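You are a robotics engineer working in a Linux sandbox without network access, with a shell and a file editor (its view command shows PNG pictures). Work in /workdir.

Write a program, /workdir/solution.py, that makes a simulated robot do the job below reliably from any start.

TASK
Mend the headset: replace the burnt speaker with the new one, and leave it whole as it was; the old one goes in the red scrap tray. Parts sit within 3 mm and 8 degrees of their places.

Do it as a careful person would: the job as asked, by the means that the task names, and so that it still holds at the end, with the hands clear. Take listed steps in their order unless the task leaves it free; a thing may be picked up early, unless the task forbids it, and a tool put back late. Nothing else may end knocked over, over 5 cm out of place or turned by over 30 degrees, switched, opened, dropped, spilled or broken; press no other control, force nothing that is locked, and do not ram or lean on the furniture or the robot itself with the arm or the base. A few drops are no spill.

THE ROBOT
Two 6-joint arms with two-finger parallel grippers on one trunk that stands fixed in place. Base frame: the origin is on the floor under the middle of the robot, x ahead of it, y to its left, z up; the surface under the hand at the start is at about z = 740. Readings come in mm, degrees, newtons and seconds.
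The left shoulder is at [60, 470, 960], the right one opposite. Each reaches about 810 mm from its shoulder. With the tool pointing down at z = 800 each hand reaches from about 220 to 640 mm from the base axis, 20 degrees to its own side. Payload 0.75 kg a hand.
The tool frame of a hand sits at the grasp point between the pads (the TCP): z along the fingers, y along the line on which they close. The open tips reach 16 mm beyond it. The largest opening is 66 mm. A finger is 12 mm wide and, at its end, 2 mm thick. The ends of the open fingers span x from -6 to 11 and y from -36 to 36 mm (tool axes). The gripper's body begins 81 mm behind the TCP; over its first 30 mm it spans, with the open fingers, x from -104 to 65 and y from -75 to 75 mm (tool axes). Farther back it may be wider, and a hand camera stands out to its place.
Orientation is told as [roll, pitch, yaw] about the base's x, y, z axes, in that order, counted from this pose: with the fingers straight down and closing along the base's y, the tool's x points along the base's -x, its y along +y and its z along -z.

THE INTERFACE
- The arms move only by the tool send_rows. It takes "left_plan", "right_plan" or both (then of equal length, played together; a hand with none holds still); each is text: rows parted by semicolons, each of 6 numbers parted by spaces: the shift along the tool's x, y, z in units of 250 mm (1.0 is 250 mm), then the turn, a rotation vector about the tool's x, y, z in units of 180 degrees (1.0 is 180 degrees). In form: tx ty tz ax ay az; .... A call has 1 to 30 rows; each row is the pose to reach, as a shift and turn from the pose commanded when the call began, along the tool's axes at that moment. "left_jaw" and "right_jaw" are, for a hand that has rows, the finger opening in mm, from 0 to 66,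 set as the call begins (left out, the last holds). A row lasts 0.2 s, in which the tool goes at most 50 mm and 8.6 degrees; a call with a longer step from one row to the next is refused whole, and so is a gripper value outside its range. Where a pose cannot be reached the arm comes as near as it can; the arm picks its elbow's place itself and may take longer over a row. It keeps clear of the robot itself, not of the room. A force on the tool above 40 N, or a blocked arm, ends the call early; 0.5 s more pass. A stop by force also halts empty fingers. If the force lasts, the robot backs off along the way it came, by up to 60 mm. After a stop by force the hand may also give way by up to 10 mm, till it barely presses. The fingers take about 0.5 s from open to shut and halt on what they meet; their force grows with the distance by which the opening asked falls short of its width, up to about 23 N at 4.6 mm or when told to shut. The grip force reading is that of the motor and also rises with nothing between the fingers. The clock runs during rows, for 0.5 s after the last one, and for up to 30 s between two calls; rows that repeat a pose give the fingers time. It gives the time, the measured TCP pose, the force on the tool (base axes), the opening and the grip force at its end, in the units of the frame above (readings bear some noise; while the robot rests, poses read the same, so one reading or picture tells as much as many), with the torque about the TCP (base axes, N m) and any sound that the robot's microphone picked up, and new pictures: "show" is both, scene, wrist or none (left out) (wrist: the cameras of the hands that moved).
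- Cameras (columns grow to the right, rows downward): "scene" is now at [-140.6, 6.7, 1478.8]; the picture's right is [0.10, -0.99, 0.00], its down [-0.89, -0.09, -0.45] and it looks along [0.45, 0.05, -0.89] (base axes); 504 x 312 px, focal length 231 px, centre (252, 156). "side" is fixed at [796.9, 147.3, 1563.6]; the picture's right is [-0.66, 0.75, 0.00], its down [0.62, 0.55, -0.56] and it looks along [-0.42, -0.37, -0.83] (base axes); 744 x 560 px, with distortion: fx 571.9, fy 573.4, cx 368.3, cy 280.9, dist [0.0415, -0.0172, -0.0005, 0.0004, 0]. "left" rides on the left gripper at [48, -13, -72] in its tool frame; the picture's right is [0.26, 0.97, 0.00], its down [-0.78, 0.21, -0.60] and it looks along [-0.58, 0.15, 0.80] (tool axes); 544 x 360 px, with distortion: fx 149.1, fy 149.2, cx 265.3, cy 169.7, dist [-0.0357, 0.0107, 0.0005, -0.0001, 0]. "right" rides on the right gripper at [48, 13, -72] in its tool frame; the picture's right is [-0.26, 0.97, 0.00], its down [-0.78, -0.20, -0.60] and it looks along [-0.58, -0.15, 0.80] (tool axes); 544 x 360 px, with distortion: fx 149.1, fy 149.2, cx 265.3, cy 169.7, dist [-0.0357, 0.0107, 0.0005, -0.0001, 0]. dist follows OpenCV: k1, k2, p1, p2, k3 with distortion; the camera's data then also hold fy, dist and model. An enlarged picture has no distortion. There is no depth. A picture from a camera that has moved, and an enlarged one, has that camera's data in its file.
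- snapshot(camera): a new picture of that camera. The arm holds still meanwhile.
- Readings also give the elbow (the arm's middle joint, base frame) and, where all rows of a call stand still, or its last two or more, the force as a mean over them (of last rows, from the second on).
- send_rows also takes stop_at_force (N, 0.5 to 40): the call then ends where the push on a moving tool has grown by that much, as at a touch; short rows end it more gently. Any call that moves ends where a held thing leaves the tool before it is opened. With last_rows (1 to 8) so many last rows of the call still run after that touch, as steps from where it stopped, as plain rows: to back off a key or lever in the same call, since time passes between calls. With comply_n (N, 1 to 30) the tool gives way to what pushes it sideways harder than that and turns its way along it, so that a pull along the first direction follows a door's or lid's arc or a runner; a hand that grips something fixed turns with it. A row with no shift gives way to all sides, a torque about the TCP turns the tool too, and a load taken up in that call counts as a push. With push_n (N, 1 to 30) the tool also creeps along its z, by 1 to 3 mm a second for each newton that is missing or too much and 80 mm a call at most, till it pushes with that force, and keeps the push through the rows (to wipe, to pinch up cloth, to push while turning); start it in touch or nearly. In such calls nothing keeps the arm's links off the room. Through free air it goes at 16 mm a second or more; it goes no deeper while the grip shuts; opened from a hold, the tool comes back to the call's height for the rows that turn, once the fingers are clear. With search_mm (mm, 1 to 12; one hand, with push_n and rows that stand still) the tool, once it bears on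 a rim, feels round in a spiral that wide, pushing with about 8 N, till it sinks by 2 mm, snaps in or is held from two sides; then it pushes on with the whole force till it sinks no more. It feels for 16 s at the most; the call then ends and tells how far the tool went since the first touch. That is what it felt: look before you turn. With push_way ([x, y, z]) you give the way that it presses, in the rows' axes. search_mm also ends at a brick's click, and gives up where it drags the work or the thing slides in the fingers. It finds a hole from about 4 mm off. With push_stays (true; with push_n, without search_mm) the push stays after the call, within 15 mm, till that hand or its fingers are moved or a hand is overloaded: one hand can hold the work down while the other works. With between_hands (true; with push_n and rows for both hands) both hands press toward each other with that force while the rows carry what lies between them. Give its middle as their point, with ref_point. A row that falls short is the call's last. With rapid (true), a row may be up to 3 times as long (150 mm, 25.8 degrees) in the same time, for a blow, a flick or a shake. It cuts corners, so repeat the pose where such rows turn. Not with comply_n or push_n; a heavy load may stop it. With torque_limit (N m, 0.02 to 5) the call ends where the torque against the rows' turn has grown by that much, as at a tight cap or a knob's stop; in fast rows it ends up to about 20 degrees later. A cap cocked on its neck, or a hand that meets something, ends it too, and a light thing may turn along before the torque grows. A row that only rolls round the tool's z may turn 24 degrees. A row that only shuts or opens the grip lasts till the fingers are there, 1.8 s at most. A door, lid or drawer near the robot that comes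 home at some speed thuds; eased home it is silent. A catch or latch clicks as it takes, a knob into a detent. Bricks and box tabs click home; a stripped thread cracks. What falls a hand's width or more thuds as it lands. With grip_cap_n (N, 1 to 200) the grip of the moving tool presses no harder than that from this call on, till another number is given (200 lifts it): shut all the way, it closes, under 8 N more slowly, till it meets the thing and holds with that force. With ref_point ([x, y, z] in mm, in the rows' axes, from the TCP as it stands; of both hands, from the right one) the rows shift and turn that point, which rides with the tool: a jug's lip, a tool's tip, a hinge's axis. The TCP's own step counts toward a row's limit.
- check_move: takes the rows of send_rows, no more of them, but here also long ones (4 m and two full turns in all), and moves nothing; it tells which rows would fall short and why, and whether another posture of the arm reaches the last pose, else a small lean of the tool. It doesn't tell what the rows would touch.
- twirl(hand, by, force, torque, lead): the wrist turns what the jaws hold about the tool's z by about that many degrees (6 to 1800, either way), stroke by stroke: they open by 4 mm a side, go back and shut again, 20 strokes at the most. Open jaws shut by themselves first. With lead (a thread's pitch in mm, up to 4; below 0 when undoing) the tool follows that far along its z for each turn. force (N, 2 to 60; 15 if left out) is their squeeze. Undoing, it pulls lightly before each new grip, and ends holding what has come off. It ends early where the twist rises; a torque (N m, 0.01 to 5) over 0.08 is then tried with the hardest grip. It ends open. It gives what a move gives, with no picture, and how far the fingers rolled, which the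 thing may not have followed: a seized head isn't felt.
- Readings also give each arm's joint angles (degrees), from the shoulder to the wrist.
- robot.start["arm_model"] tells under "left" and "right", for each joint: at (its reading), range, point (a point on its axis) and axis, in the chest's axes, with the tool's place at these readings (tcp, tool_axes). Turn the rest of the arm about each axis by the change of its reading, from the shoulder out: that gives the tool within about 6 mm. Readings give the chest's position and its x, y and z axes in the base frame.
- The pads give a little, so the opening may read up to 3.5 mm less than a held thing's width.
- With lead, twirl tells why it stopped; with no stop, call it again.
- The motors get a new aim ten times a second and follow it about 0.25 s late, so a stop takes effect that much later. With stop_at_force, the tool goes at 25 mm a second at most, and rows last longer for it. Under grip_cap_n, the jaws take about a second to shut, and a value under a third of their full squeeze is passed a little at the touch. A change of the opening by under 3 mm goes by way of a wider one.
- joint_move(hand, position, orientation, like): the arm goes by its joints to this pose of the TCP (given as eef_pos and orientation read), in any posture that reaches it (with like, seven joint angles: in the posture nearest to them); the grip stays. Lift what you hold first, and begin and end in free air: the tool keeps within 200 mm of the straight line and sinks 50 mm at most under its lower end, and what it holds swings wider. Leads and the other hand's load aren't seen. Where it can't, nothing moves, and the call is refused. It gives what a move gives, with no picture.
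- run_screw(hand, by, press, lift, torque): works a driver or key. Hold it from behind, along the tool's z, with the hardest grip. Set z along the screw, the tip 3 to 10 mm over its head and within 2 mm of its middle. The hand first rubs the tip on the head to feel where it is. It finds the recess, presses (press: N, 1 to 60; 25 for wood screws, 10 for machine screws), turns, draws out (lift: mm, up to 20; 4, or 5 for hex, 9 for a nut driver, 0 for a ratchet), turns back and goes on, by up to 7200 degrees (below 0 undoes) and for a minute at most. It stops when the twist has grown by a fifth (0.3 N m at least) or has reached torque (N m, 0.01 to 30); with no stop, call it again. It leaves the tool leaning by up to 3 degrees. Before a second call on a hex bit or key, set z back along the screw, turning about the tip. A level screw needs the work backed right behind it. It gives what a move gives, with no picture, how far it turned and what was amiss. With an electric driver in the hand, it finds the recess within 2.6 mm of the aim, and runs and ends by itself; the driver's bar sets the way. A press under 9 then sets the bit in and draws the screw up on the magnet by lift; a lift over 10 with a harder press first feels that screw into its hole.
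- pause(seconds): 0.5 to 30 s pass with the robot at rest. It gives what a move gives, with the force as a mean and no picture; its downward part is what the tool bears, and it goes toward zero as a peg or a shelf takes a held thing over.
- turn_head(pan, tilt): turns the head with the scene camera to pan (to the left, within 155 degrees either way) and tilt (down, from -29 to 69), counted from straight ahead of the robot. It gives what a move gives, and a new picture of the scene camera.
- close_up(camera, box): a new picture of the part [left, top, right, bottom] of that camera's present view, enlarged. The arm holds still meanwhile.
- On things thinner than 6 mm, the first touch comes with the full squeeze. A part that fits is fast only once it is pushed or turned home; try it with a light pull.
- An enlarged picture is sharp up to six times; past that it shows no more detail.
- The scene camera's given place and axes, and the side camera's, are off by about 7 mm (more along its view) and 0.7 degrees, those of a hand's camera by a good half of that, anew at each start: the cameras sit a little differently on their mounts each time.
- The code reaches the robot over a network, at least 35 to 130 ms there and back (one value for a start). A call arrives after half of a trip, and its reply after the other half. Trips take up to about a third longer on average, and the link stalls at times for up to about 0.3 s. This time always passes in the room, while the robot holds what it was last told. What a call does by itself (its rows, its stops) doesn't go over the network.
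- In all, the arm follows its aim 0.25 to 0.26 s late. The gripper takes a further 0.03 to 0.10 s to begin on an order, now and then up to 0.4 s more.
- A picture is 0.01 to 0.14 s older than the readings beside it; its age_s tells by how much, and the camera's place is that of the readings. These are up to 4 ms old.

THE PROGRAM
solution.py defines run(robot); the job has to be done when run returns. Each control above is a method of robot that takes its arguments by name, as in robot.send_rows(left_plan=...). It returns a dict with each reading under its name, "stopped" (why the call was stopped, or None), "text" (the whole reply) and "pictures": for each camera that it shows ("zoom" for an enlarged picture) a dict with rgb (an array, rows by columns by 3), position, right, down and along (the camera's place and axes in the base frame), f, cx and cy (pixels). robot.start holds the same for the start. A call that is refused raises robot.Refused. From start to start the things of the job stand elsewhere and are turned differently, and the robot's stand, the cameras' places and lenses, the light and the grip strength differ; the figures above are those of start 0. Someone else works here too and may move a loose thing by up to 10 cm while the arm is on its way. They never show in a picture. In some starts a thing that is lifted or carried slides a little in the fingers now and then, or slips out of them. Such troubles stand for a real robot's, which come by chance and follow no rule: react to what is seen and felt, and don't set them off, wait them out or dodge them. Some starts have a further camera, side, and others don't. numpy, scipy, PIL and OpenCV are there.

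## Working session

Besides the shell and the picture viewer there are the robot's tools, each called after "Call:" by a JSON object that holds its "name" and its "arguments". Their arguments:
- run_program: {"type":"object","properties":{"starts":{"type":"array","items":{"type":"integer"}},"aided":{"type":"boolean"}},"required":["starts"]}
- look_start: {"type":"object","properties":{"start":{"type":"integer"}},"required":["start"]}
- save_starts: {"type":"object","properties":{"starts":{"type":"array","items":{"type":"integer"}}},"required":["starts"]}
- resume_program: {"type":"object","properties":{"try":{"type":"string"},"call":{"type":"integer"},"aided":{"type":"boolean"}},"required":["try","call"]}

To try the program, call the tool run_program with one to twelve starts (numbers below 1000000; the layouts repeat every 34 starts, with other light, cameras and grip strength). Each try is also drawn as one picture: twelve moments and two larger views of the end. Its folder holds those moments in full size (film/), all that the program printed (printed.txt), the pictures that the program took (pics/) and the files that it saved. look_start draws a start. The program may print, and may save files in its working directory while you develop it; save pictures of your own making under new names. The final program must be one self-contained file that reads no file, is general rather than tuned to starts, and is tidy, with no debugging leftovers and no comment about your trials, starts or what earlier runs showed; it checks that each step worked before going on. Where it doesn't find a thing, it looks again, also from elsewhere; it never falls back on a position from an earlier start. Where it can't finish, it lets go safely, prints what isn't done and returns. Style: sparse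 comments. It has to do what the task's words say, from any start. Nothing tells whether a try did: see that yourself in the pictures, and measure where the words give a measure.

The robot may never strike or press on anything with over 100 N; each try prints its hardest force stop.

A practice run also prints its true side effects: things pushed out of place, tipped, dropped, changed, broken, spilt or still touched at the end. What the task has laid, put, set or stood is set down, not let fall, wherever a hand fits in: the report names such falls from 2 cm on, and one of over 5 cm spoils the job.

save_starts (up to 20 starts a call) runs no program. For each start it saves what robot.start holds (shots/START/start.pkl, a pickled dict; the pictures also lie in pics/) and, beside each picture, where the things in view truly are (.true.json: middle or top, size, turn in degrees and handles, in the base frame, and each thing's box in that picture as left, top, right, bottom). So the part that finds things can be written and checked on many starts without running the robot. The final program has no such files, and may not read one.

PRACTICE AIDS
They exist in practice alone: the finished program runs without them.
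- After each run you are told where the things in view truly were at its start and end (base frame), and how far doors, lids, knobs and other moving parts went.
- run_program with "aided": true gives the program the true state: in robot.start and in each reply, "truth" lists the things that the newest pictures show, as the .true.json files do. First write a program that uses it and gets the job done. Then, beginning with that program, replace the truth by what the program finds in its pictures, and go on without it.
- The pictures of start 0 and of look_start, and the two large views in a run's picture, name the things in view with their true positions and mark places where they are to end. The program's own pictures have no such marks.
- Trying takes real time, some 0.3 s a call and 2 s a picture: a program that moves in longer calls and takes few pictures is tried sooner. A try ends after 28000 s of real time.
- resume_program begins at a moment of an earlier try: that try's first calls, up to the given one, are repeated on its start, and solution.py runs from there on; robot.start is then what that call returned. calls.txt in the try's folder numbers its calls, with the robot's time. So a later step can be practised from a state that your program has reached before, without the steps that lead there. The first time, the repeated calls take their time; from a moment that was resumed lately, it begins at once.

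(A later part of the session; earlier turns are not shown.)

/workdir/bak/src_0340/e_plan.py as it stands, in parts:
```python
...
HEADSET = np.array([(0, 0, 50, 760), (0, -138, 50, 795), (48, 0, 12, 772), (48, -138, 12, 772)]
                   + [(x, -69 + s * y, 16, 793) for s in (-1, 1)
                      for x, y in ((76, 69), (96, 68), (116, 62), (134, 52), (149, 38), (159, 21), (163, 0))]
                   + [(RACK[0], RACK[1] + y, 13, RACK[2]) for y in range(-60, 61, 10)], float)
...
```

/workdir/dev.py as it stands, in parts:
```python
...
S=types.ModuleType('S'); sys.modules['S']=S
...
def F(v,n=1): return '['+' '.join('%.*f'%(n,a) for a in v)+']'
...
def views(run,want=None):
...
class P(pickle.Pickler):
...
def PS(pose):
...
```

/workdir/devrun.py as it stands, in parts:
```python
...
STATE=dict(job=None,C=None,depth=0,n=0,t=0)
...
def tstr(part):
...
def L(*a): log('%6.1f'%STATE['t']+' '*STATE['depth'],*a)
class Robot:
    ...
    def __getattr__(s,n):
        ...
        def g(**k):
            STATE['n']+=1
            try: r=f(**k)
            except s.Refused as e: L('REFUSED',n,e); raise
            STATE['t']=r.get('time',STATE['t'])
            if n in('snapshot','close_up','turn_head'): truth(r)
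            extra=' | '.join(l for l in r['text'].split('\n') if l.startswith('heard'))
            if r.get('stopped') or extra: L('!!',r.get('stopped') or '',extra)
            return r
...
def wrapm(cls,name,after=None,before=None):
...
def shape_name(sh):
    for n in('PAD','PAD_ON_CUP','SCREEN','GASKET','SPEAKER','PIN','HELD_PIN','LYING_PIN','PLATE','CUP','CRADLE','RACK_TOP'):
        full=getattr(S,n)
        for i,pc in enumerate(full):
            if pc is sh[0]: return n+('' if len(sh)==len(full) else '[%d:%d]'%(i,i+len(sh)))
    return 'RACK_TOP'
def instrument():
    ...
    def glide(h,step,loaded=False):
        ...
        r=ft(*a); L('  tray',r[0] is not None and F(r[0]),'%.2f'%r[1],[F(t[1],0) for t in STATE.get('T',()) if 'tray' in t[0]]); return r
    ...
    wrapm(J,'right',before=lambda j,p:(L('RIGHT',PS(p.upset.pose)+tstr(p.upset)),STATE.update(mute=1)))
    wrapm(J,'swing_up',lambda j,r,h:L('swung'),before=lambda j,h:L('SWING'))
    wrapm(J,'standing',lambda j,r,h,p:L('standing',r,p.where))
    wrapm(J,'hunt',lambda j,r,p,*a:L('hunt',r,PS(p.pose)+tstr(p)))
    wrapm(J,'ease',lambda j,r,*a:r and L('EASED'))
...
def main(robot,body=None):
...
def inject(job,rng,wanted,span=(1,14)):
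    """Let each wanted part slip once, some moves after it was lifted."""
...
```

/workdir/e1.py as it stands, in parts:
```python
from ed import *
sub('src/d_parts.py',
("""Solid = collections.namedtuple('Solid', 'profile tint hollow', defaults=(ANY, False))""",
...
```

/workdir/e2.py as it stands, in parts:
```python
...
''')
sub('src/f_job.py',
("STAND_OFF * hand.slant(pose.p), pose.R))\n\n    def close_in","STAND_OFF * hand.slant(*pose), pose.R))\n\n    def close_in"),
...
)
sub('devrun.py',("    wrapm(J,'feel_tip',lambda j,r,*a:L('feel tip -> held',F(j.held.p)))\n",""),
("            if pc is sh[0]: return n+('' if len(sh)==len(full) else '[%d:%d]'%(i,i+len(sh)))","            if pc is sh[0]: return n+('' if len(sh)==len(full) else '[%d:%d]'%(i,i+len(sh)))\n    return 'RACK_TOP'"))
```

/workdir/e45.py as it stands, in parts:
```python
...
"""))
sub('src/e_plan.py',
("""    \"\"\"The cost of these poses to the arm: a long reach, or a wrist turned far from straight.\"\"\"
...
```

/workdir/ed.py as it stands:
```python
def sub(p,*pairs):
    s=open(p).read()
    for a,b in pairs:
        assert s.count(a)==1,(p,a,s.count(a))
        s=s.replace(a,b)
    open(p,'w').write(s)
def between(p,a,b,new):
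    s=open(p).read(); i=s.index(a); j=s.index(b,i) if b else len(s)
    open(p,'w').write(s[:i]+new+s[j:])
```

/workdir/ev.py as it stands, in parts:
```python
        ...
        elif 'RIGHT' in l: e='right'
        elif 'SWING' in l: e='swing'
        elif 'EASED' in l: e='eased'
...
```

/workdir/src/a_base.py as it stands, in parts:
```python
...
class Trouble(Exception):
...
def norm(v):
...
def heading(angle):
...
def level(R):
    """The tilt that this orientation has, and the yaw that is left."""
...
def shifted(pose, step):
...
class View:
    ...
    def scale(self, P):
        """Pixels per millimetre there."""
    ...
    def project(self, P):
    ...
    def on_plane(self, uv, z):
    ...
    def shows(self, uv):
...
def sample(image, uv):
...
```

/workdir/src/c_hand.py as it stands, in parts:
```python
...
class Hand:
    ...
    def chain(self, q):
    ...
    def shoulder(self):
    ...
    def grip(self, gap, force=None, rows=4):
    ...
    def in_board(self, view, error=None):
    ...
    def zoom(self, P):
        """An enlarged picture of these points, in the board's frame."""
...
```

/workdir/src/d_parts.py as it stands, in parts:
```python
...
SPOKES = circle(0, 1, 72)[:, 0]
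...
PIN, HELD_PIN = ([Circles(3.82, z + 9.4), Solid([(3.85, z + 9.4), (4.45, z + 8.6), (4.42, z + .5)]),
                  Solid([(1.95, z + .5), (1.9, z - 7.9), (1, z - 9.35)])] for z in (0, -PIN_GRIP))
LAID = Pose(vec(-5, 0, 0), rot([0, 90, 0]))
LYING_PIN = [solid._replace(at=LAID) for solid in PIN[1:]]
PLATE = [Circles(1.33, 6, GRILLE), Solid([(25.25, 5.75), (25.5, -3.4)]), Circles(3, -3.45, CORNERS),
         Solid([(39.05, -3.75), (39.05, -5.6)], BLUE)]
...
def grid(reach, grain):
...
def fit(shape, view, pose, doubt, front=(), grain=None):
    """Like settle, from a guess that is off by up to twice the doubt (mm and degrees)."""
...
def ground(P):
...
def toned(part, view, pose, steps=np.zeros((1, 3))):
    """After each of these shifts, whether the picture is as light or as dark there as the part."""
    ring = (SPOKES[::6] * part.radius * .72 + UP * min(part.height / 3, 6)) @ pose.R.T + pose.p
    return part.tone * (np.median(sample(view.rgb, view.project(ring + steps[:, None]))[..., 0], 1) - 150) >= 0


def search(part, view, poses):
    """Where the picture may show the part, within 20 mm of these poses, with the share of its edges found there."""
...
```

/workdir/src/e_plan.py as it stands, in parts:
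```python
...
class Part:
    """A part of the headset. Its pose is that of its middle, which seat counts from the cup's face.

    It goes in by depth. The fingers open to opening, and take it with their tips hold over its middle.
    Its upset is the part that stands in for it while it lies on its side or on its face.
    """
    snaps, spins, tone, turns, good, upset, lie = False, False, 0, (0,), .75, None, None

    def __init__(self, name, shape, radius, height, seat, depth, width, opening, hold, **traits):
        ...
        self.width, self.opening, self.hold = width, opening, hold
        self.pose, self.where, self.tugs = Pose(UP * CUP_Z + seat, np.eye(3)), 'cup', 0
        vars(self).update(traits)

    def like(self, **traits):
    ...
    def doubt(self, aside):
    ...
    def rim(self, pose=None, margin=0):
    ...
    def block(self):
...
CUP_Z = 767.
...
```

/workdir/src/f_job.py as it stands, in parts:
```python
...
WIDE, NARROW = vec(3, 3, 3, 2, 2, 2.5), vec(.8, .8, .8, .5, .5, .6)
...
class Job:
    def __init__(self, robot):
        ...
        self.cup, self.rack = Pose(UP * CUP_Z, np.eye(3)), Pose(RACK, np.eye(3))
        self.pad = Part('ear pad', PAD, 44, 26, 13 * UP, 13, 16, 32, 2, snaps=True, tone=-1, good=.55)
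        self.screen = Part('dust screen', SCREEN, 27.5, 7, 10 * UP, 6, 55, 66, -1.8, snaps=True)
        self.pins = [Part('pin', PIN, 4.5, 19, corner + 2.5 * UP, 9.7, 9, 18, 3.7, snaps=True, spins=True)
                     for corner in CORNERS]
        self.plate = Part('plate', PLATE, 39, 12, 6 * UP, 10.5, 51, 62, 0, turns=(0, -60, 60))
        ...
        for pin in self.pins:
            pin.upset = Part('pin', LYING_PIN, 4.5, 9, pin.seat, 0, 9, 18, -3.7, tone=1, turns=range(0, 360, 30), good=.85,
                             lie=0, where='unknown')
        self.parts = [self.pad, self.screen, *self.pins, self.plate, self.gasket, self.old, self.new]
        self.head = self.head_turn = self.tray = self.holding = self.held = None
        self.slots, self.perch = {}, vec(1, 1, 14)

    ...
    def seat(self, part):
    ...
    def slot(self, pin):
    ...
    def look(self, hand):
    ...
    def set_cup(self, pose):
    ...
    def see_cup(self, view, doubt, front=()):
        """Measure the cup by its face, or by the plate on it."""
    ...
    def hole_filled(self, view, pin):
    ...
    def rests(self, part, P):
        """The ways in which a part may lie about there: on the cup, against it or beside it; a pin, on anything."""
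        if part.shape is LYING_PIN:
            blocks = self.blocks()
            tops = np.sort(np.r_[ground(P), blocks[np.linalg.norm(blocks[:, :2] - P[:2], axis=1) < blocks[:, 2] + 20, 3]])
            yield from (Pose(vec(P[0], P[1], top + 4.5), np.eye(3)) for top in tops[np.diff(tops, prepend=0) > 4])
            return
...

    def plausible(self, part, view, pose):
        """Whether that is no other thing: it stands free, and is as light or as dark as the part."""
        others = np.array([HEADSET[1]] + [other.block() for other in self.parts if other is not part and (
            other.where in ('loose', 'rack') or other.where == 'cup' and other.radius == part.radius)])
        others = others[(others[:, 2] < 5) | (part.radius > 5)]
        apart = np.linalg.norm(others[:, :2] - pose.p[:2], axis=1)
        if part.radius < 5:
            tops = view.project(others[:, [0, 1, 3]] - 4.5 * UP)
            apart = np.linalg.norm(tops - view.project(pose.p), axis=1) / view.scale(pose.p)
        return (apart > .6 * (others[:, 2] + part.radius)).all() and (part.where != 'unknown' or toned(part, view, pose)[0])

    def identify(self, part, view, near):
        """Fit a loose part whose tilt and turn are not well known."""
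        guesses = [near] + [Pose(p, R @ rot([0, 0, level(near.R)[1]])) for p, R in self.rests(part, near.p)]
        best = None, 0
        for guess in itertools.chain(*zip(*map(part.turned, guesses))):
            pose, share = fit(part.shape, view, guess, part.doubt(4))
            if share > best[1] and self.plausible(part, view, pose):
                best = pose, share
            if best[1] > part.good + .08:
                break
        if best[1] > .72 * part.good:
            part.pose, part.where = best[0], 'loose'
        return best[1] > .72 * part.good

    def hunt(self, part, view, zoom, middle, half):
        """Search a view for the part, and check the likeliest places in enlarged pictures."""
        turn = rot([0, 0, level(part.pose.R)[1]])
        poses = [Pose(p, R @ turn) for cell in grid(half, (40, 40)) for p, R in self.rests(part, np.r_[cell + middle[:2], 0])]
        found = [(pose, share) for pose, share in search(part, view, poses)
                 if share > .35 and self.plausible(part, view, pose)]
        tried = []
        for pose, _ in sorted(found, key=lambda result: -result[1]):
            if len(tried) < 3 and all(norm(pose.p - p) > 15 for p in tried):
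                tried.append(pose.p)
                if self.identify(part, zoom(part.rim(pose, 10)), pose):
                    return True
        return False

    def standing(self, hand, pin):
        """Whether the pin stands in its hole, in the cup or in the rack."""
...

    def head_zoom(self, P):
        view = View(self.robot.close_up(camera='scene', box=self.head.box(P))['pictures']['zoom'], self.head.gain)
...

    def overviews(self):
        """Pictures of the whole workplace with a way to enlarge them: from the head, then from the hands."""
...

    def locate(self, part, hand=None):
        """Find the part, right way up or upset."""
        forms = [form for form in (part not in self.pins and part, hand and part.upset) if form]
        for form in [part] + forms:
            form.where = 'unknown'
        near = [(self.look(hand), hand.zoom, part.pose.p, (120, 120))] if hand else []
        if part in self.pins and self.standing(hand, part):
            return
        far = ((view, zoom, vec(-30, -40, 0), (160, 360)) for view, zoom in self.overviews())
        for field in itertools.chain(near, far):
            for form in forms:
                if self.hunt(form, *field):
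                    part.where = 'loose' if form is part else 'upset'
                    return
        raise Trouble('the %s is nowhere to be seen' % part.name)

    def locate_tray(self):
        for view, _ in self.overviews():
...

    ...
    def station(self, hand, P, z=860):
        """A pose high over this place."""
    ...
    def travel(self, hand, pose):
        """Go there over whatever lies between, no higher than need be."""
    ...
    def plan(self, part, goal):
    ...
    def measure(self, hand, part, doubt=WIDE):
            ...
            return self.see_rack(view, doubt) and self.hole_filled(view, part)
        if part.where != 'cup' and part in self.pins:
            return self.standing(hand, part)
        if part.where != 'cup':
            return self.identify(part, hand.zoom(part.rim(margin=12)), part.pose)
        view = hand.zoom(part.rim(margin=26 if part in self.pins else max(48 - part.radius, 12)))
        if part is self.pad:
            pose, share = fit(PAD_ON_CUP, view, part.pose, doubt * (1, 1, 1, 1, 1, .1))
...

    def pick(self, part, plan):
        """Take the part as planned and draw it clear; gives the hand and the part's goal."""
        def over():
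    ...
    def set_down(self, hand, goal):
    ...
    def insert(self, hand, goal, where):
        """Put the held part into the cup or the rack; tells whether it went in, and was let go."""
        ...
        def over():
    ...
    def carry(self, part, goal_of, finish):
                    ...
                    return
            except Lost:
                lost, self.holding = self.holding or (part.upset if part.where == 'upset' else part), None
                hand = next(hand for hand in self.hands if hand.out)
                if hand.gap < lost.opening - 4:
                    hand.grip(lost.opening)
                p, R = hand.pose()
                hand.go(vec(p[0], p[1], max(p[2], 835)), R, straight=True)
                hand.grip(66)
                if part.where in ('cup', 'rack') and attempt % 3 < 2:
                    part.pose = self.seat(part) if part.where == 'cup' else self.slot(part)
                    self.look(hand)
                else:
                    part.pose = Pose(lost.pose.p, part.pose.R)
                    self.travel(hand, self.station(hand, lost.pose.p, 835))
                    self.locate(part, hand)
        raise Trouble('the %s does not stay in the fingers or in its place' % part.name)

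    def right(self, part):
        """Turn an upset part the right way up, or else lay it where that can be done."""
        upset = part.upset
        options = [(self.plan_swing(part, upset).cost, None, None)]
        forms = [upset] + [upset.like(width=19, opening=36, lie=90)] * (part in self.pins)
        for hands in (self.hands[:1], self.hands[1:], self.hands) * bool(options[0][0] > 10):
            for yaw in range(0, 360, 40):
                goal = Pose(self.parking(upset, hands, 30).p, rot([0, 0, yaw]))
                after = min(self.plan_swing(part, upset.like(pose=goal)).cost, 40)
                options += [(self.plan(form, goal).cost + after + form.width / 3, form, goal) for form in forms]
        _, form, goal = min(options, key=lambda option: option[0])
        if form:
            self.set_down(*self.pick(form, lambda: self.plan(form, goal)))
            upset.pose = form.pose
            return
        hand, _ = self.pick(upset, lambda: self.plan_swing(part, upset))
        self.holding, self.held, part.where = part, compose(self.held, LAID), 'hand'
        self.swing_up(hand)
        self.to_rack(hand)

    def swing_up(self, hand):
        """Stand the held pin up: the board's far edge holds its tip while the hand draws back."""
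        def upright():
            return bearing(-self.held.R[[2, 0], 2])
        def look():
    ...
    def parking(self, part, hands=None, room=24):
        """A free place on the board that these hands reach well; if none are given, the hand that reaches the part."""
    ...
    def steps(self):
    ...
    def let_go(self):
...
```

View /workdir/pics/m1.png

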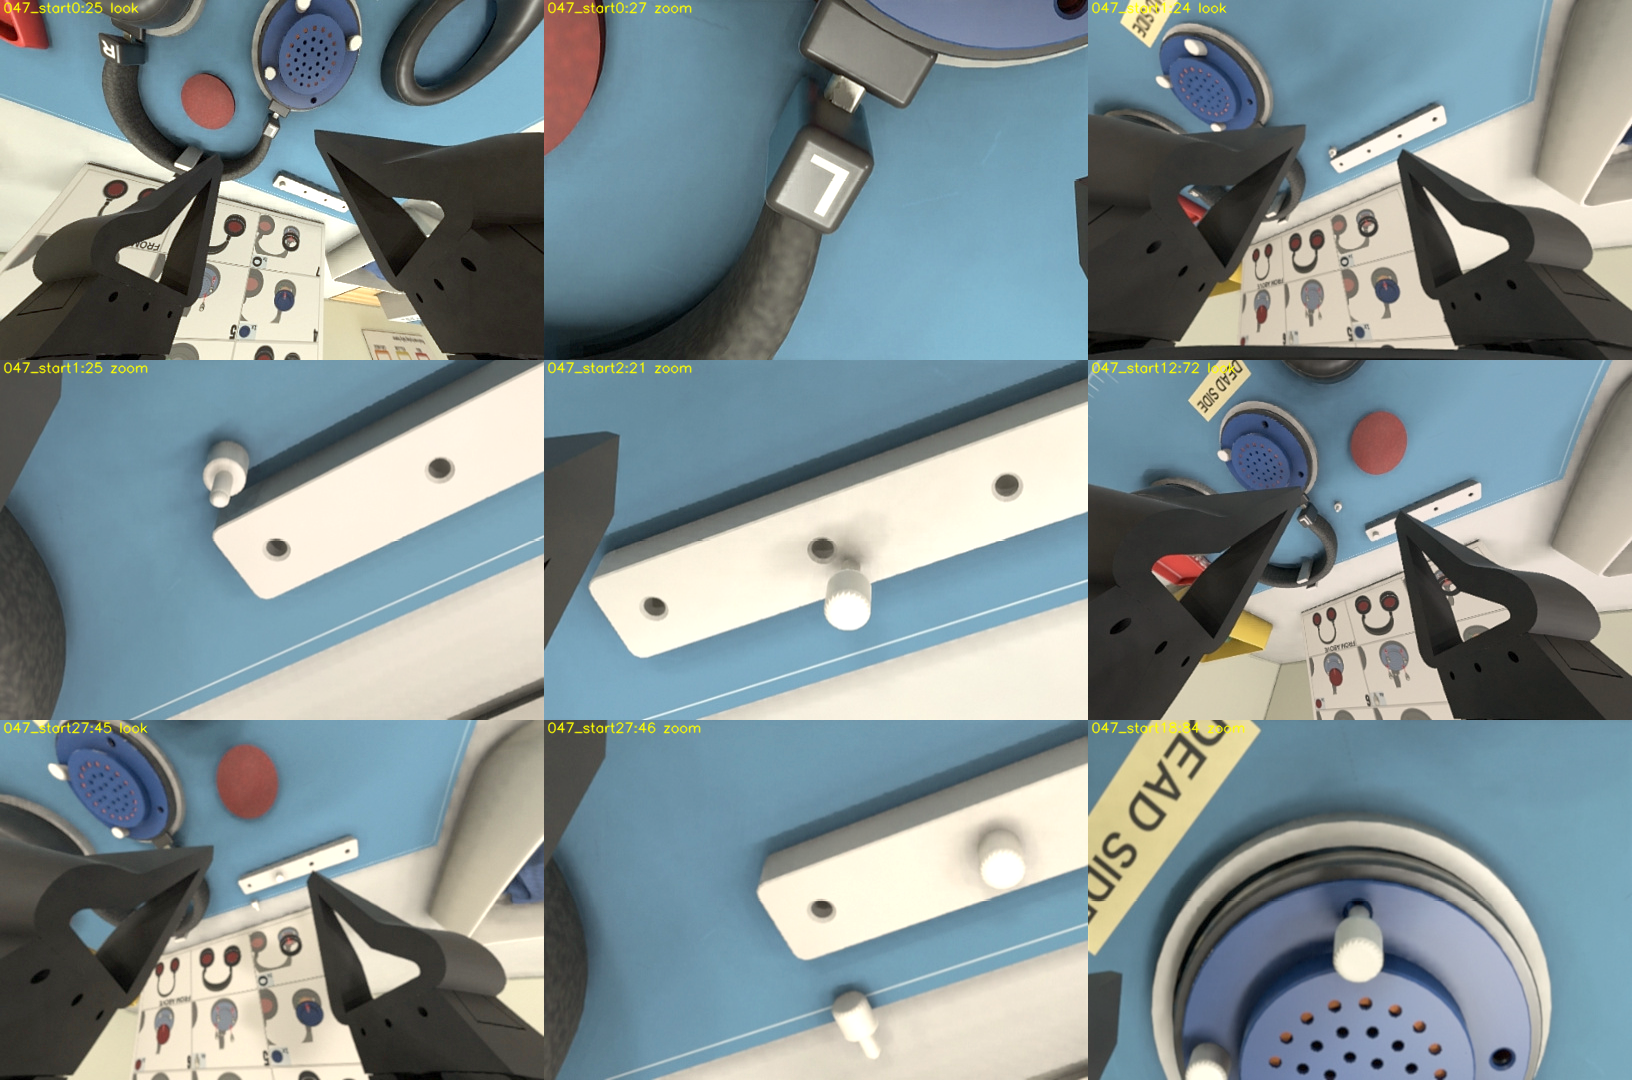

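```bash
cd /workdir && mkdir -p bak/src_047run && cp src/*.py bak/src_047run/ && python3 - <<'E'
from ed import *
sub('src/d_parts.py',
("""LAID = Pose(vec(-5, 0, 0), rot([0, 90, 0]))
LYING_PIN = [solid._replace(at=LAID) for solid in PIN[1:]]
""","""LAID, FLIPPED = Pose(vec(-5, 0, 0), rot([0, 90, 0])), Pose(5 * UP, rot([0, 180, 0]))
LYING_PIN, FLIPPED_PIN = ([PIN[k]._replace(at=at) for k in order] for at, order in ((LAID, (1, 2)), (FLIPPED, (2, 1))))
"""),
('''    """After each of these shifts, whether the picture is as light or as dark there as the part."""
    ring = (SPOKES[::6] * part.radius * .72 + UP * min(part.height / 3, 6)) @ pose.R.T + pose.p
    return part.tone * (np.median(sample(view.rgb, view.project(ring + steps[:, None]))[..., 0], 1) - 150) >= 0
''','''    """After each of these shifts, whether the picture is white there if the part is, and not if it is dark."""
    ring = (SPOKES[::6] * part.radius * .72 + UP * (part.height / 2 - 4.5 if part.radius < 5 else 5)) @ pose.R.T + pose.p
    rgb = sample(view.rgb, view.project(ring + steps[:, None]))
    return part.tone * (np.quantile(2 * rgb.min(-1) - rgb.max(-1), .3, 1) - 85) >= 0
'''))
sub('src/e_plan.py',
("    Its upset is the part that stands in for it while it lies on its side or on its face.\n","    Its forms are the parts that stand in for it while it is upset.\n"),
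("snaps, spins, tone, turns, good, upset, lie = False, False, 0, (0,), .75, None, None","snaps, spins, tone, turns, good, forms, lie = False, False, 0, (0,), .75, (), None"),
("self.pose, self.where, self.tugs = Pose(UP * CUP_Z + seat, np.eye(3)), 'cup', 0","self.pose, self.where, self.tugs, self.upset = Pose(UP * CUP_Z + seat, np.eye(3)), 'cup', 0, None"),
)
sub('src/f_job.py',
("9.7, 9, 18, 3.7, snaps=True, spins=True)\n","9.7, 9, 18, 3.7, snaps=True, spins=True,\n                          tone=1, good=.85)\n"),
("""            pin.upset = Part('pin', LYING_PIN, 4.5, 9, pin.seat, 0, 9, 18, -3.7, tone=1, turns=range(0, 360, 30), good=.85,
                             lie=0, where='unknown')
""","""            pin.forms = [pin.like(shape=LYING_PIN, height=9, hold=-3.7, snaps=False, spins=False, lie=0,
                                  turns=range(0, 360, 30)),
                         pin.like(shape=FLIPPED_PIN, height=9, hold=-2, snaps=False)]
"""),
("self.slots, self.perch = {}, vec(1, 1, 14)","self.slots, self.perch, self.decoys = {}, vec(1, 1, 14), []"),
("""        if part.shape is LYING_PIN:
""","""        if part.radius < 5:
"""),
("yield from (Pose(vec(P[0], P[1], top + 4.5), np.eye(3)) for top in tops[np.diff(tops, prepend=0) > 4])","for top in tops[np.diff(tops, prepend=0) > 4]:\n                yield Pose(vec(P[0], P[1], top + part.height / 2), np.eye(3))"),
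("tops = np.sort(np.r_[ground(P), blocks","tops = np.sort(np.r_[ground(P + 20 * SPOKES[::18]), blocks"),
)
between('src/f_job.py',"    def plausible(","    def head_zoom(",'''    def plausible(self, part, view, pose):
        """Whether that is no other thing: it stands free, and is as white or as dark as the part."""
        others = [other.block() for other in self.parts if other is not part and (
            other.where in ('loose', 'rack') or other.where == 'cup' and other.radius == part.radius)]
        others = np.array([HEADSET[1]] + others + self.decoys * (part.where == 'unknown'))
        others = others[(others[:, 2] < 5) == (part.radius < 5)]
        apart = np.linalg.norm(others[:, :2] - pose.p[:2], axis=1)
        if part.radius < 5:
            tops = view.project(others[:, [0, 1, 3]] - 4.5 * UP)
            apart = np.linalg.norm(tops - view.project(pose.p), axis=1) / view.scale(pose.p)
        return (apart > .7 * (others[:, 2] + part.radius)).all() and (part.where != 'unknown' or toned(part, view, pose)[0])

    def match(self, part, view, near):
        """Fit a loose part whose tilt and turn are not well known; gives how good the fit is, and its pose."""
        guesses = [near]
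        for p, R in self.rests(part, near.p):
            guesses.append(Pose(view.on_plane(view.project(near.p), p[2])[0], R @ rot([0, 0, level(near.R)[1]])))
        best = 0, near
        for guess in itertools.chain(*zip(*map(part.turned, guesses))):
            pose, share = fit(part.shape, view, guess, part.doubt(4))
            if share / part.good > best[0] and self.plausible(part, view, pose):
                best = share / part.good, pose
            if best[0] > 1.1:
                break
        return best

    def identify(self, part, view):
        quality, pose = self.match(part, view, part.pose)
        if quality > .72:
            part.pose = pose
        return quality > .72

    def hunt(self, forms, view, zoom, middle, half):
        """Search a view for these forms of a part, and check the likeliest places in enlarged pictures."""
        found, tried, results = [], [], [(.72, None, None)]
        for form in forms:
            turn = rot([0, 0, level(form.pose.R)[1]])
            poses = [Pose(p, R @ turn) for cell in grid(half, (40, 40))
                     for p, R in self.rests(form, np.r_[cell + middle[:2], 0])]
            found += [(share, pose) for pose, share in search(form, view, poses)
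                      if share > .35 and self.plausible(form, view, pose)]
        for _, pose in sorted(found, key=lambda result: -result[0]):
            if len(tried) < 4 and all(norm(view.project(pose.p) - uv) > 15 * view.scale(pose.p) for uv in tried):
                tried.append(view.project(pose.p))
                close = zoom(forms[0].rim(pose, 12))
                results += [(*self.match(form, close, pose), form) for form in forms]
                if max(result[0] for result in results) > 1:
                    break
        _, pose, form = max(results, key=lambda result: result[0])
        if form:
            form.pose, form.where = pose, 'loose'
        return form

    def standing(self, hand, pin):
        """Whether the pin stands in its hole, in the cup or in the rack."""
        lens = hand.in_board(hand.lens)
        for where, hole in (('loose', self.seat(pin)), ('rack', self.slot(pin))):
            if lens.shows(lens.project(hole.p)):
                view = hand.zoom(pin.rim(hole, 26))
                if where == 'loose':
                    self.see_cup(view, WIDE)
                    pose, share = fit(PIN[:2], view, shifted(self.seat(pin), 4 * UP), (.8, .8, 3.5, 6, 6, .1))
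                    found = share > .65 and toned(pin, view, pose)[0]
                else:
                    pose, share = fit(PIN[:1], view, hole, (2, 2, 2, 3, 3, .1))
                    found = share > .4 and self.hole_filled(view, pin)
                if found:
                    pin.where, pin.pose = where, pose
                    return True
        return False

''')
between('src/f_job.py',"    def locate(self","    def locate_tray(",'''    def locate(self, part, hand=None):
        """Find the part, right way up or upset."""
        forms = [part, *part.forms]
        for form in forms:
            form.where = 'unknown'
        near = [(self.look(hand), hand.zoom, part.pose.p, (120, 120))] if hand else []
        if part in self.pins and self.standing(hand, part):
            return
        far = ((view, zoom, vec(-30, -40, 0), (160, 360)) for view, zoom in self.overviews())
        for field in itertools.chain(near, far):
            form = self.hunt(forms, *field)
            if form:
                part.where, part.upset = 'loose' if form is part else 'upset', form
                return
        raise Trouble('the %s is nowhere to be seen' % part.name)

''')
sub('src/f_job.py',
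("""        if part.where != 'cup' and part in self.pins:
            return self.standing(hand, part)
        if part.where != 'cup':
            return self.identify(part, hand.zoom(part.rim(margin=12)), part.pose)
""","""        if part.where != 'cup':
            in_hole = part in self.pins and norm((part.pose.p - self.seat(part).p)[:2]) < 5 and self.standing(hand, part)
            return in_hole or self.identify(part, hand.zoom(part.rim(margin=12)))
"""))
sub('devrun.py',("'LYING_PIN',","'LYING_PIN','FLIPPED_PIN',"),
("wrapm(J,'hunt',lambda j,r,p,*a:L('hunt',r,PS(p.pose)+tstr(p)))","""wrapm(J,'hunt',lambda j,p,*a:L('hunt',p and (shape_name(p.shape),PS(p.pose)+tstr(p))))
    mt=J.match
    def match(j,p,v,near):
        STATE['quiet']=1; r=mt(j,p,v,near); STATE['quiet']=0; L('  match',shape_name(p.shape),PS(r[1]),'Q%.2f'%r[0])
        if 'pending' in STATE: STATE['pending']['fits'].append((shape_name(p.shape),r[1],r[0],near))
        return r
    J.match=match"""),
("""        for i,pc in enumerate(full):
            if pc is sh[0]""","""        if sh is full: return n
        for i,pc in enumerate(full):
            if pc is sh[0]"""))
E
cat > tl.py <<'E'
from dev import *
import time,sys
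from multiprocessing import Pool
class J(S.Job):
    def __init__(s):
        class H: 
            def __init__(s,*a): pass
        old=S.Hand; S.Hand=H; S.Job.__init__(s,None); S.Hand=old
NAME={id(S.PIN):'up',id(S.LYING_PIN):'lie',id(S.FLIPPED_PIN):'flip'}
def one(a):
    run,k,kz=a; out=[]
    V={d['k']:d for d in views(run,lambda d:d['k'] in (k,kz))}
    j=J(); j.pad.where=j.screen.where='unknown'; j.set_cup(S.Pose(S.vec(0,0,772),np.eye(3)))
    pin=j.pins[0]; forms=[pin,*pin.forms]
    for f in forms: f.where='unknown'
    d=V[k]; T=[t for t in d['truth'] if 'pin' in t[0] and (t[2]>8 or S.norm(t[1][:2])>36)]
    out.append('%s %d true %s'%(run,k,[(F(t[1],0),t[2]) for t in T]))
    v=d['view']; t0=time.time(); found=[]
    for f in forms:
        poses=[S.Pose(p,R) for cell in S.grid((120,120),(40,40)) for p,R in j.rests(f,np.r_[cell+T[0][1][:2]+7,0])]
        found+=[(q,p,f) for p,q in S.search(f,v,poses) if j.plausible(f,v,p)]
    found.sort(key=lambda r:-r[0])
    out.append('   %.1fs '%(time.time()-t0)+' '.join('%s%s%.2f'%(NAME[id(f.shape)],F(p.p,0),q) for q,p,f in found[:7]))
    if kz:
        near=min(found,key=lambda r:S.norm(v.project(r[1].p)-v.project(T[0][1])))[1]; t0=time.time()
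        out.append('   zoom '+' | '.join('%s %s Q%.2f'%(NAME[id(f.shape)],PS(p),q) for f in forms for q,p in [j.match(f,V[kz]['view'],near)])+' %.1fs'%(time.time()-t0))
    return '\n'.join(out)
if __name__=='__main__':
    for r in Pool(4).map(one,[('046_start18',22,23),('047_start1',24,25),('047_start2',20,21),('047_start12',72,0),('047_start27',45,46),('047_start18',83,84),('047_start12',27,0)]): print(r)
E
nproc; python3 tl.py
```

```text
2
046_start18 22 true [('[31 17 776]', 89)]
   5.5s lie[29 24 787]0.95 lie[28 21 782]0.95 lie[28 20 780]0.89 up[66 -17 760]0.62 up[26 18 771]0.61 lie[23 9 758]0.59 up[34 34 796]0.52
   zoom up [32.4 28.9 792.9] t[-16.6 5.2] y118.0 Q0.52 | lie [27.9 20.6 780.7] t[-2.3 3.2] y137.3 Q1.14 | flip [29.1 24.2 789.0] t[-6.7 -0.2] y118.0 Q0.41 1.9s
047_start1 24 true [('[115 56 760]', 180)]
   6.2s flip[116 54 759]0.89 flip[113 58 769]0.84 up[114 56 760]0.83 up[109 62 774]0.72 up[259 15 748]0.71 lie[9 42 757]0.71 lie[23 41 765]0.70
   zoom up [111.8 58.9 763.0] t[-7.1 -8.0] y-0.2 Q0.81 | lie [117.0 53.7 753.2] t[8.5 8.2] y135.7 Q0.78 | flip [114.3 56.4 759.7] t[-0.1 -0.6] y-0.0 Q1.10 8.6s
047_start2 20 true [('[139 101 772]', 0)]
   6.1s up[139 101 774]1.00 up[146 97 762]0.78 lie[156 93 754]0.74 lie[156 93 754]0.74 lie[149 96 767]0.65 flip[127 100 768]0.65 flip[127 137 768]0.63
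   zoom up [137.8 102.1 778.4] t[-1.8 -5.1] y0.0 Q0.93 | lie [142.2 99.8 775.1] t[8.5 8.4] y-27.0 Q0.85 | flip [138.5 101.7 779.8] t[-4.4 -10.4] y0.0 Q0.63 9.0s
047_start12 72 true [('[134 57 762]', 0), ('[76 32 760]', 180)]
   5.6s up[73 35 770]0.89 up[77 32 758]0.89 flip[73 34 764]0.86 flip[79 30 756]0.84 up[65 40 781]0.83 flip[133 57 769]0.78 flip[69 37 775]0.75
047_start27 45 true [('[134 98 762]', 0), ('[174 48 755]', 90)]
   6.1s up[173 44 749]0.72 up[173 44 749]0.72 up[163 49 760]0.72 up[128 98 774]0.67 lie[277 80 743]0.67 lie[276 80 744]0.65 flip[133 136 755]0.63
   zoom up [128.8 97.6 773.6] t[-2.6 -4.9] y-0.0 Q0.90 | lie [133.5 96.7 769.4] t[-2.3 12.5] y168.7 Q0.75 | flip [128.7 98.1 773.8] t[6.1 -0.1] y0.1 Q0.57 6.2s
047_start18 83 true [('[133 57 762]', 0), ('[-22 23 781]', 11)]
   5.2s lie[135 -69 798]0.82 lie[90 -12 756]0.75 lie[135 -68 798]0.72 lie[82 -8 766]0.69 flip[10 41 778]0.60 lie[71 -3 776]0.59 lie[139 -72 798]0.59
   zoom up [123.2 93.5 768.5] t[-5.3 -11.4] y0.0 Q0.00 | lie [123.2 93.5 768.5] t[-5.3 -11.4] y0.0 Q0.00 | flip [123.2 93.5 768.5] t[-5.3 -11.4] y0.0 Q0.00 0.2s
047_start12 27 true [('[114 29 755]', 90)]
   3.7s up[106 43 773]1.00 lie[118 30 754]0.95 lie[118 30 754]0.89 lie[112 38 766]0.84 up[110 38 762]0.78 lie[10 42 756]0.65 flip[133 96 755]0.63
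```

```bash
cd /workdir && sed -i "s/    out.append('%s %d true/    T=T[::-1]\n    out.append('%s %d true/; s/Pool(4).map(one,\[.*\]): print/Pool(2).map(one,[('047_start27',45,46),('047_start27',45,47),('047_start18',83,84),('047_start12',27,28),('047_start12',72,74)]): print/" tl.py && python3 tl.py; grep -n -A3 -E "zoom #(28|29|74|75) " runs/047_start12/dev.txt | cut -c1-120 | head -20
```

```text
047_start27 45 true [('[174 48 755]', 90), ('[134 98 762]', 0)]
   2.6s lie[145 94 756]0.74 up[261 82 749]0.73 up[173 44 749]0.72 lie[274 80 745]0.71 lie[276 80 744]0.71 lie[322 61 747]0.69 lie[321 61 747]0.69
   zoom up [169.6 45.6 753.6] t[-12.4 -1.4] y0.7 Q0.53 | lie [170.5 46.3 756.6] t[-10.5 -0.3] y177.0 Q0.94 | flip [167.0 47.2 757.2] t[-9.5 -7.1] y0.0 Q0.65 3.5s
047_start27 45 true [('[174 48 755]', 90), ('[134 98 762]', 0)]
   2.6s lie[145 94 756]0.74 up[261 82 749]0.73 up[173 44 749]0.72 lie[274 80 745]0.71 lie[276 80 744]0.71 lie[322 61 747]0.69 lie[321 61 747]0.69
   zoom up [164.9 49.5 760.2] t[-9.5 -6.6] y-0.0 Q0.60 | lie [169.5 46.8 757.8] t[-0.6 0.1] y176.8 Q0.94 | flip [167.3 46.9 756.5] t[-8.9 -6.1] y-0.0 Q0.59 3.6s
047_start18 83 true [('[-22 23 781]', 11), ('[133 57 762]', 0)]
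   2.3s lie[-15 14 765]0.84 up[63 -1 782]0.76 lie[-18 17 776]0.74 lie[-18 16 775]0.74 lie[83 -9 765]0.69 lie[71 -2 776]0.59 lie[120 96 771]0.58
   zoom up [-18.2 17.0 776.3] t[5.7 -4.0] y55.4 Q0.00 | lie [-14.5 13.8 764.4] t[-6.7 10.0] y-150.3 Q0.65 | flip [-18.2 17.0 776.3] t[5.7 -4.0] y55.4 Q0.00 7.2s
047_start12 27 true [('[114 29 755]', 90)]
   2.4s up[106 43 773]1.00 lie[118 30 754]0.95 lie[118 30 754]0.89 lie[112 38 766]0.84 up[110 38 762]0.78 lie[10 42 756]0.65 flip[133 96 755]0.63
   zoom up [114.1 34.1 757.4] t[-11.2 -4.0] y55.7 Q0.54 | lie [117.1 32.5 756.6] t[-0.6 -2.1] y60.5 Q1.13 | flip [110.4 38.6 767.4] t[-3.5 -5.0] y55.7 Q0.51 0.6s
047_start12 72 true [('[76 32 760]', 180), ('[134 57 762]', 0)]
   2.6s up[77 32 759]0.89 flip[79 30 757]0.84 up[141 55 745]0.78 flip[151 52 745]0.76 lie[135 47 754]0.75 lie[74 -18 755]0.74 lie[126 50 766]0.68
   zoom up [74.6 33.8 760.1] t[-6.9 -8.3] y-0.0 Q0.65 | lie [77.0 31.8 756.8] t[-2.6 -1.7] y-37.6 Q1.12 | flip [76.4 32.2 758.2] t[-0.2 -0.1] y0.0 Q1.11 3.6s
245: 165.9   zoom #28 call 170
246- 165.9     fit PIN[0:1] [135.1 54.1 765.2] t[0.6 -1.1] y0.2 d [0.5 -1.9 1.4] q0.40
247- 165.9   standing False unknown
248- 165.9     search [118 30 755]0.95 [126 167 749]0.90 [118 30 755]0.89 [120 164 762]0.76
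249: 165.9   zoom #29 call 171
250- 165.9     fit LYING_PIN [116.8 32.8 757.3] t[-0.5 -1.3] y60.2 d [-1.1 2.4 2.7] q0.94
251- 165.9   hunt True [116.8 32.8 757.3] t[-0.5 -1.3] y60.2 TRUE [114 29 755] t90 y-30.0
252- 165.9  RIGHT [116.8 32.8 757.3] t[-0.5 -1.3] y60.2 TRUE [114 29 755] t90 y-30.0
--
521: 330.9   zoom #74 call 324
522- 330.9     fit LYING_PIN [137.1 46.9 752.0] t[-0.2 -0.8] y-122.2 d [2.3 -0.5 -2.4] q0.27
523- 330.9     fit LYING_PIN [137.1 46.9 752.0] t[-0.3 -0.8] y-122.2 d [2.4 -0.5 -3.5] q0.32
524- 330.9     fit LYING_PIN [129.0 49.2 764.7] t[1.2 -1.0] y-112.6 d [-5.8 1.8 -3.1] q0.31
--
570: 330.9   zoom #75 call 325
571- 330.9     fit LYING_PIN [116.6 53.1 765.9] t[-5.2 2.4] y-106.3 d [-8.8 2.8 -1.2] q0.27
572- 330.9     fit LYING_PIN [124.7 51.0 754.1] t[-4.1 4.7] y-113.3 d [-0.6 0.6 -1.4] q0.26
573- 330.9     fit LYING_PIN [115.9 54.2 766.9] t[-2.4 -1.5] y-94.8 d [-9.4 3.9 -0.9] q0.43
```

```bash
cd /workdir && python3 - <<'E'
from ed import *
sub('src/e_plan.py',
("    Its forms are the parts that stand in for it while it is upset.\n","    A match with a picture is fair or good by the share of edges found. Its forms stand in for it while it is upset.\n"),
("snaps, spins, tone, turns, good, forms, lie = False, False, 0, (0,), .75, (), None","snaps, spins, tone, turns, fair, good, forms, lie = False, False, 0, (0,), .54, .83, (), None"))
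sub('src/f_job.py',
("tone=1, good=.85)","tone=1, fair=.72, good=.93)"),
("tone=-1, good=.55)","tone=-1, fair=.4, good=.63)"),
("self.slots, self.perch, self.decoys = {}, vec(1, 1, 14), []","self.slots, self.perch = {}, vec(1, 1, 14)"),
("""        others = [other.block() for other in self.parts if other is not part and (
            other.where in ('loose', 'rack') or other.where == 'cup' and other.radius == part.radius)]
        others = np.array([HEADSET[1]] + others + self.decoys * (part.where == 'unknown'))
        others = others[(others[:, 2] < 5) == (part.radius < 5)]
""","""        others = np.array([HEADSET[1]] + [other.block() for other in self.parts if other is not part and (
            other.where in ('loose', 'rack') or other.where == 'cup' and other.radius == part.radius)])
        others = others[(others[:, 2] < 5) | (part.radius > 5)]
"""),
("(apart > .7 * (others","(apart > .6 * (others"),
("gives how good the fit is, and its pose","gives the share of its edges found, and its pose"),
("""            if share / part.good > best[0] and self.plausible(part, view, pose):
                best = share / part.good, pose
            if best[0] > 1.1:
""","""            if share > best[0] + .02 and self.plausible(part, view, pose):
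                best = share, pose
            if best[0] > part.good:
"""),
("""        quality, pose = self.match(part, view, part.pose)
        if quality > .72:
            part.pose = pose
        return quality > .72
""","""        share, pose = self.match(part, view, part.pose)
        if share > part.fair:
            part.pose = pose
        return share > part.fair
"""),
("[], [], [(.72, None, None)]","[], [], [(forms[0].fair, None, None)]"),
("if max(result[0] for result in results) > 1:","if max(result[0] for result in results) > forms[0].good - .08:"),
)
between('src/f_job.py',"            except Lost:\n                lost, self.holding","        options = [(self.plan_swing",'''            except Lost:
                self.recover(part, attempt)
            except Trouble:
                if self.holding or attempt > 5:
                    raise
                self.recover(part, attempt)
        raise Trouble('the %s does not stay in the fingers or in its place' % part.name)

    def recover(self, part, attempt):
        """Get the hand clear and look for the part again, each time from somewhere else."""
        lost, self.holding = self.holding or (part.upset if part.where == 'upset' else part), None
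        hand = min(self.hands, key=lambda hand: (not hand.out, norm(hand.shoulder() - lost.pose.p)))
        if hand.gap < lost.opening - 4:
            hand.grip(lost.opening)
        p, R = hand.pose()
        hand.go(vec(p[0], p[1], max(p[2], 835)), R, straight=True)
        hand.grip(66)
        if part.where in ('cup', 'rack') and attempt % 3 < 2:
            part.pose = self.seat(part) if part.where == 'cup' else self.slot(part)
            self.look(hand)
        else:
            part.pose = Pose(lost.pose.p, part.pose.R)
            self.travel(hand, self.station(hand, lost.pose.p + 40 * min(attempt, 1) * heading(137 * attempt), 835))
            self.locate(part, hand)

    def topple(self, pin):
        """Bring a pin that stands on its head to a free place, and push it over."""
        goal = self.parking(pin, room=32)
        hand, goal = self.pick(pin, lambda: self.plan(pin, goal))
        self.set_down(hand, goal)
        hand.glide(-10 * UP)
        for _ in range(3):
            hand.glide(8 * hand.pose().R[:, 1])
        raise Lost

    def right(self, part):
        """Turn an upset part the right way up, or else lay it where that can be done."""
        upset = part.upset
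        if upset.shape is FLIPPED_PIN:
            self.topple(upset)
''')
sub('devrun.py',("L('  match',shape_name(p.shape),PS(r[1]),'Q%.2f'%r[0])","L('  match',shape_name(p.shape),PS(r[1]),'q%.2f'%r[0])"),
("            STATE['n']+=1\n","            STATE['n']+=1\n            if STATE['n']>STATE.get('cap',2600): raise RuntimeError('call cap')\n"),
("    wrapm(J,'swing_up'","    wrapm(J,'topple',before=lambda j,p:L('TOPPLE'))\n    wrapm(J,'swing_up'"))
sub('ev.py',("        elif 'SWING' in l","        elif 'TOPPLE' in l: e='topple'\n        elif 'SWING' in l"))
E
cat > solution.py <<'E'
import sys; sys.path.insert(0,'/workdir')
import devrun, numpy as np
from devrun import S, L
def body(robot):
    job=S.Job(robot); devrun.STATE['cap']=850
    rng=np.random.default_rng(int(abs(sum(robot.start['left_eef_pos'])*10)))
    devrun.inject(job,rng,lambda p:p in job.pins,(1,12))
    try:
        for name,step in list(job.steps())[:4]: step()
    except S.Trouble as t: print('Stopped',t); L('TROUBLE',t)
    job.let_go()
def run(robot): devrun.main(robot,body)
E
python3 tl.py | grep zoom
```

```text
   zoom up [169.6 45.6 753.6] t[-12.4 -1.4] y0.7 Q0.45 | lie [170.5 46.3 756.6] t[-10.5 -0.3] y177.0 Q0.79 | flip [167.0 47.2 757.2] t[-9.5 -7.1] y0.0 Q0.55 3.8s
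   zoom up [164.9 49.5 760.2] t[-9.5 -6.6] y-0.0 Q0.51 | lie [171.1 45.9 755.7] t[-2.9 -0.9] y177.3 Q0.79 | flip [171.5 44.4 750.9] t[-8.2 -4.5] y0.2 Q0.49 3.7s
   zoom up [-18.2 17.0 776.3] t[5.7 -4.0] y55.4 Q0.00 | lie [-17.6 17.1 776.4] t[6.0 -5.4] y55.4 Q0.54 | flip [-18.2 17.0 776.3] t[5.7 -4.0] y55.4 Q0.00 6.2s
   zoom up [114.1 34.1 757.4] t[-11.2 -4.0] y55.7 Q0.46 | lie [117.1 32.5 756.6] t[-0.6 -2.1] y60.5 Q0.96 | flip [114.0 34.4 759.2] t[-6.3 -1.1] y55.7 Q0.42 0.6s
   zoom up [74.6 33.8 760.1] t[-6.9 -8.3] y-0.0 Q0.56 | lie [77.0 31.8 756.8] t[-2.6 -1.7] y-37.6 Q0.95 | flip [76.4 32.2 758.2] t[-0.2 -0.1] y0.0 Q0.94 3.0s
```

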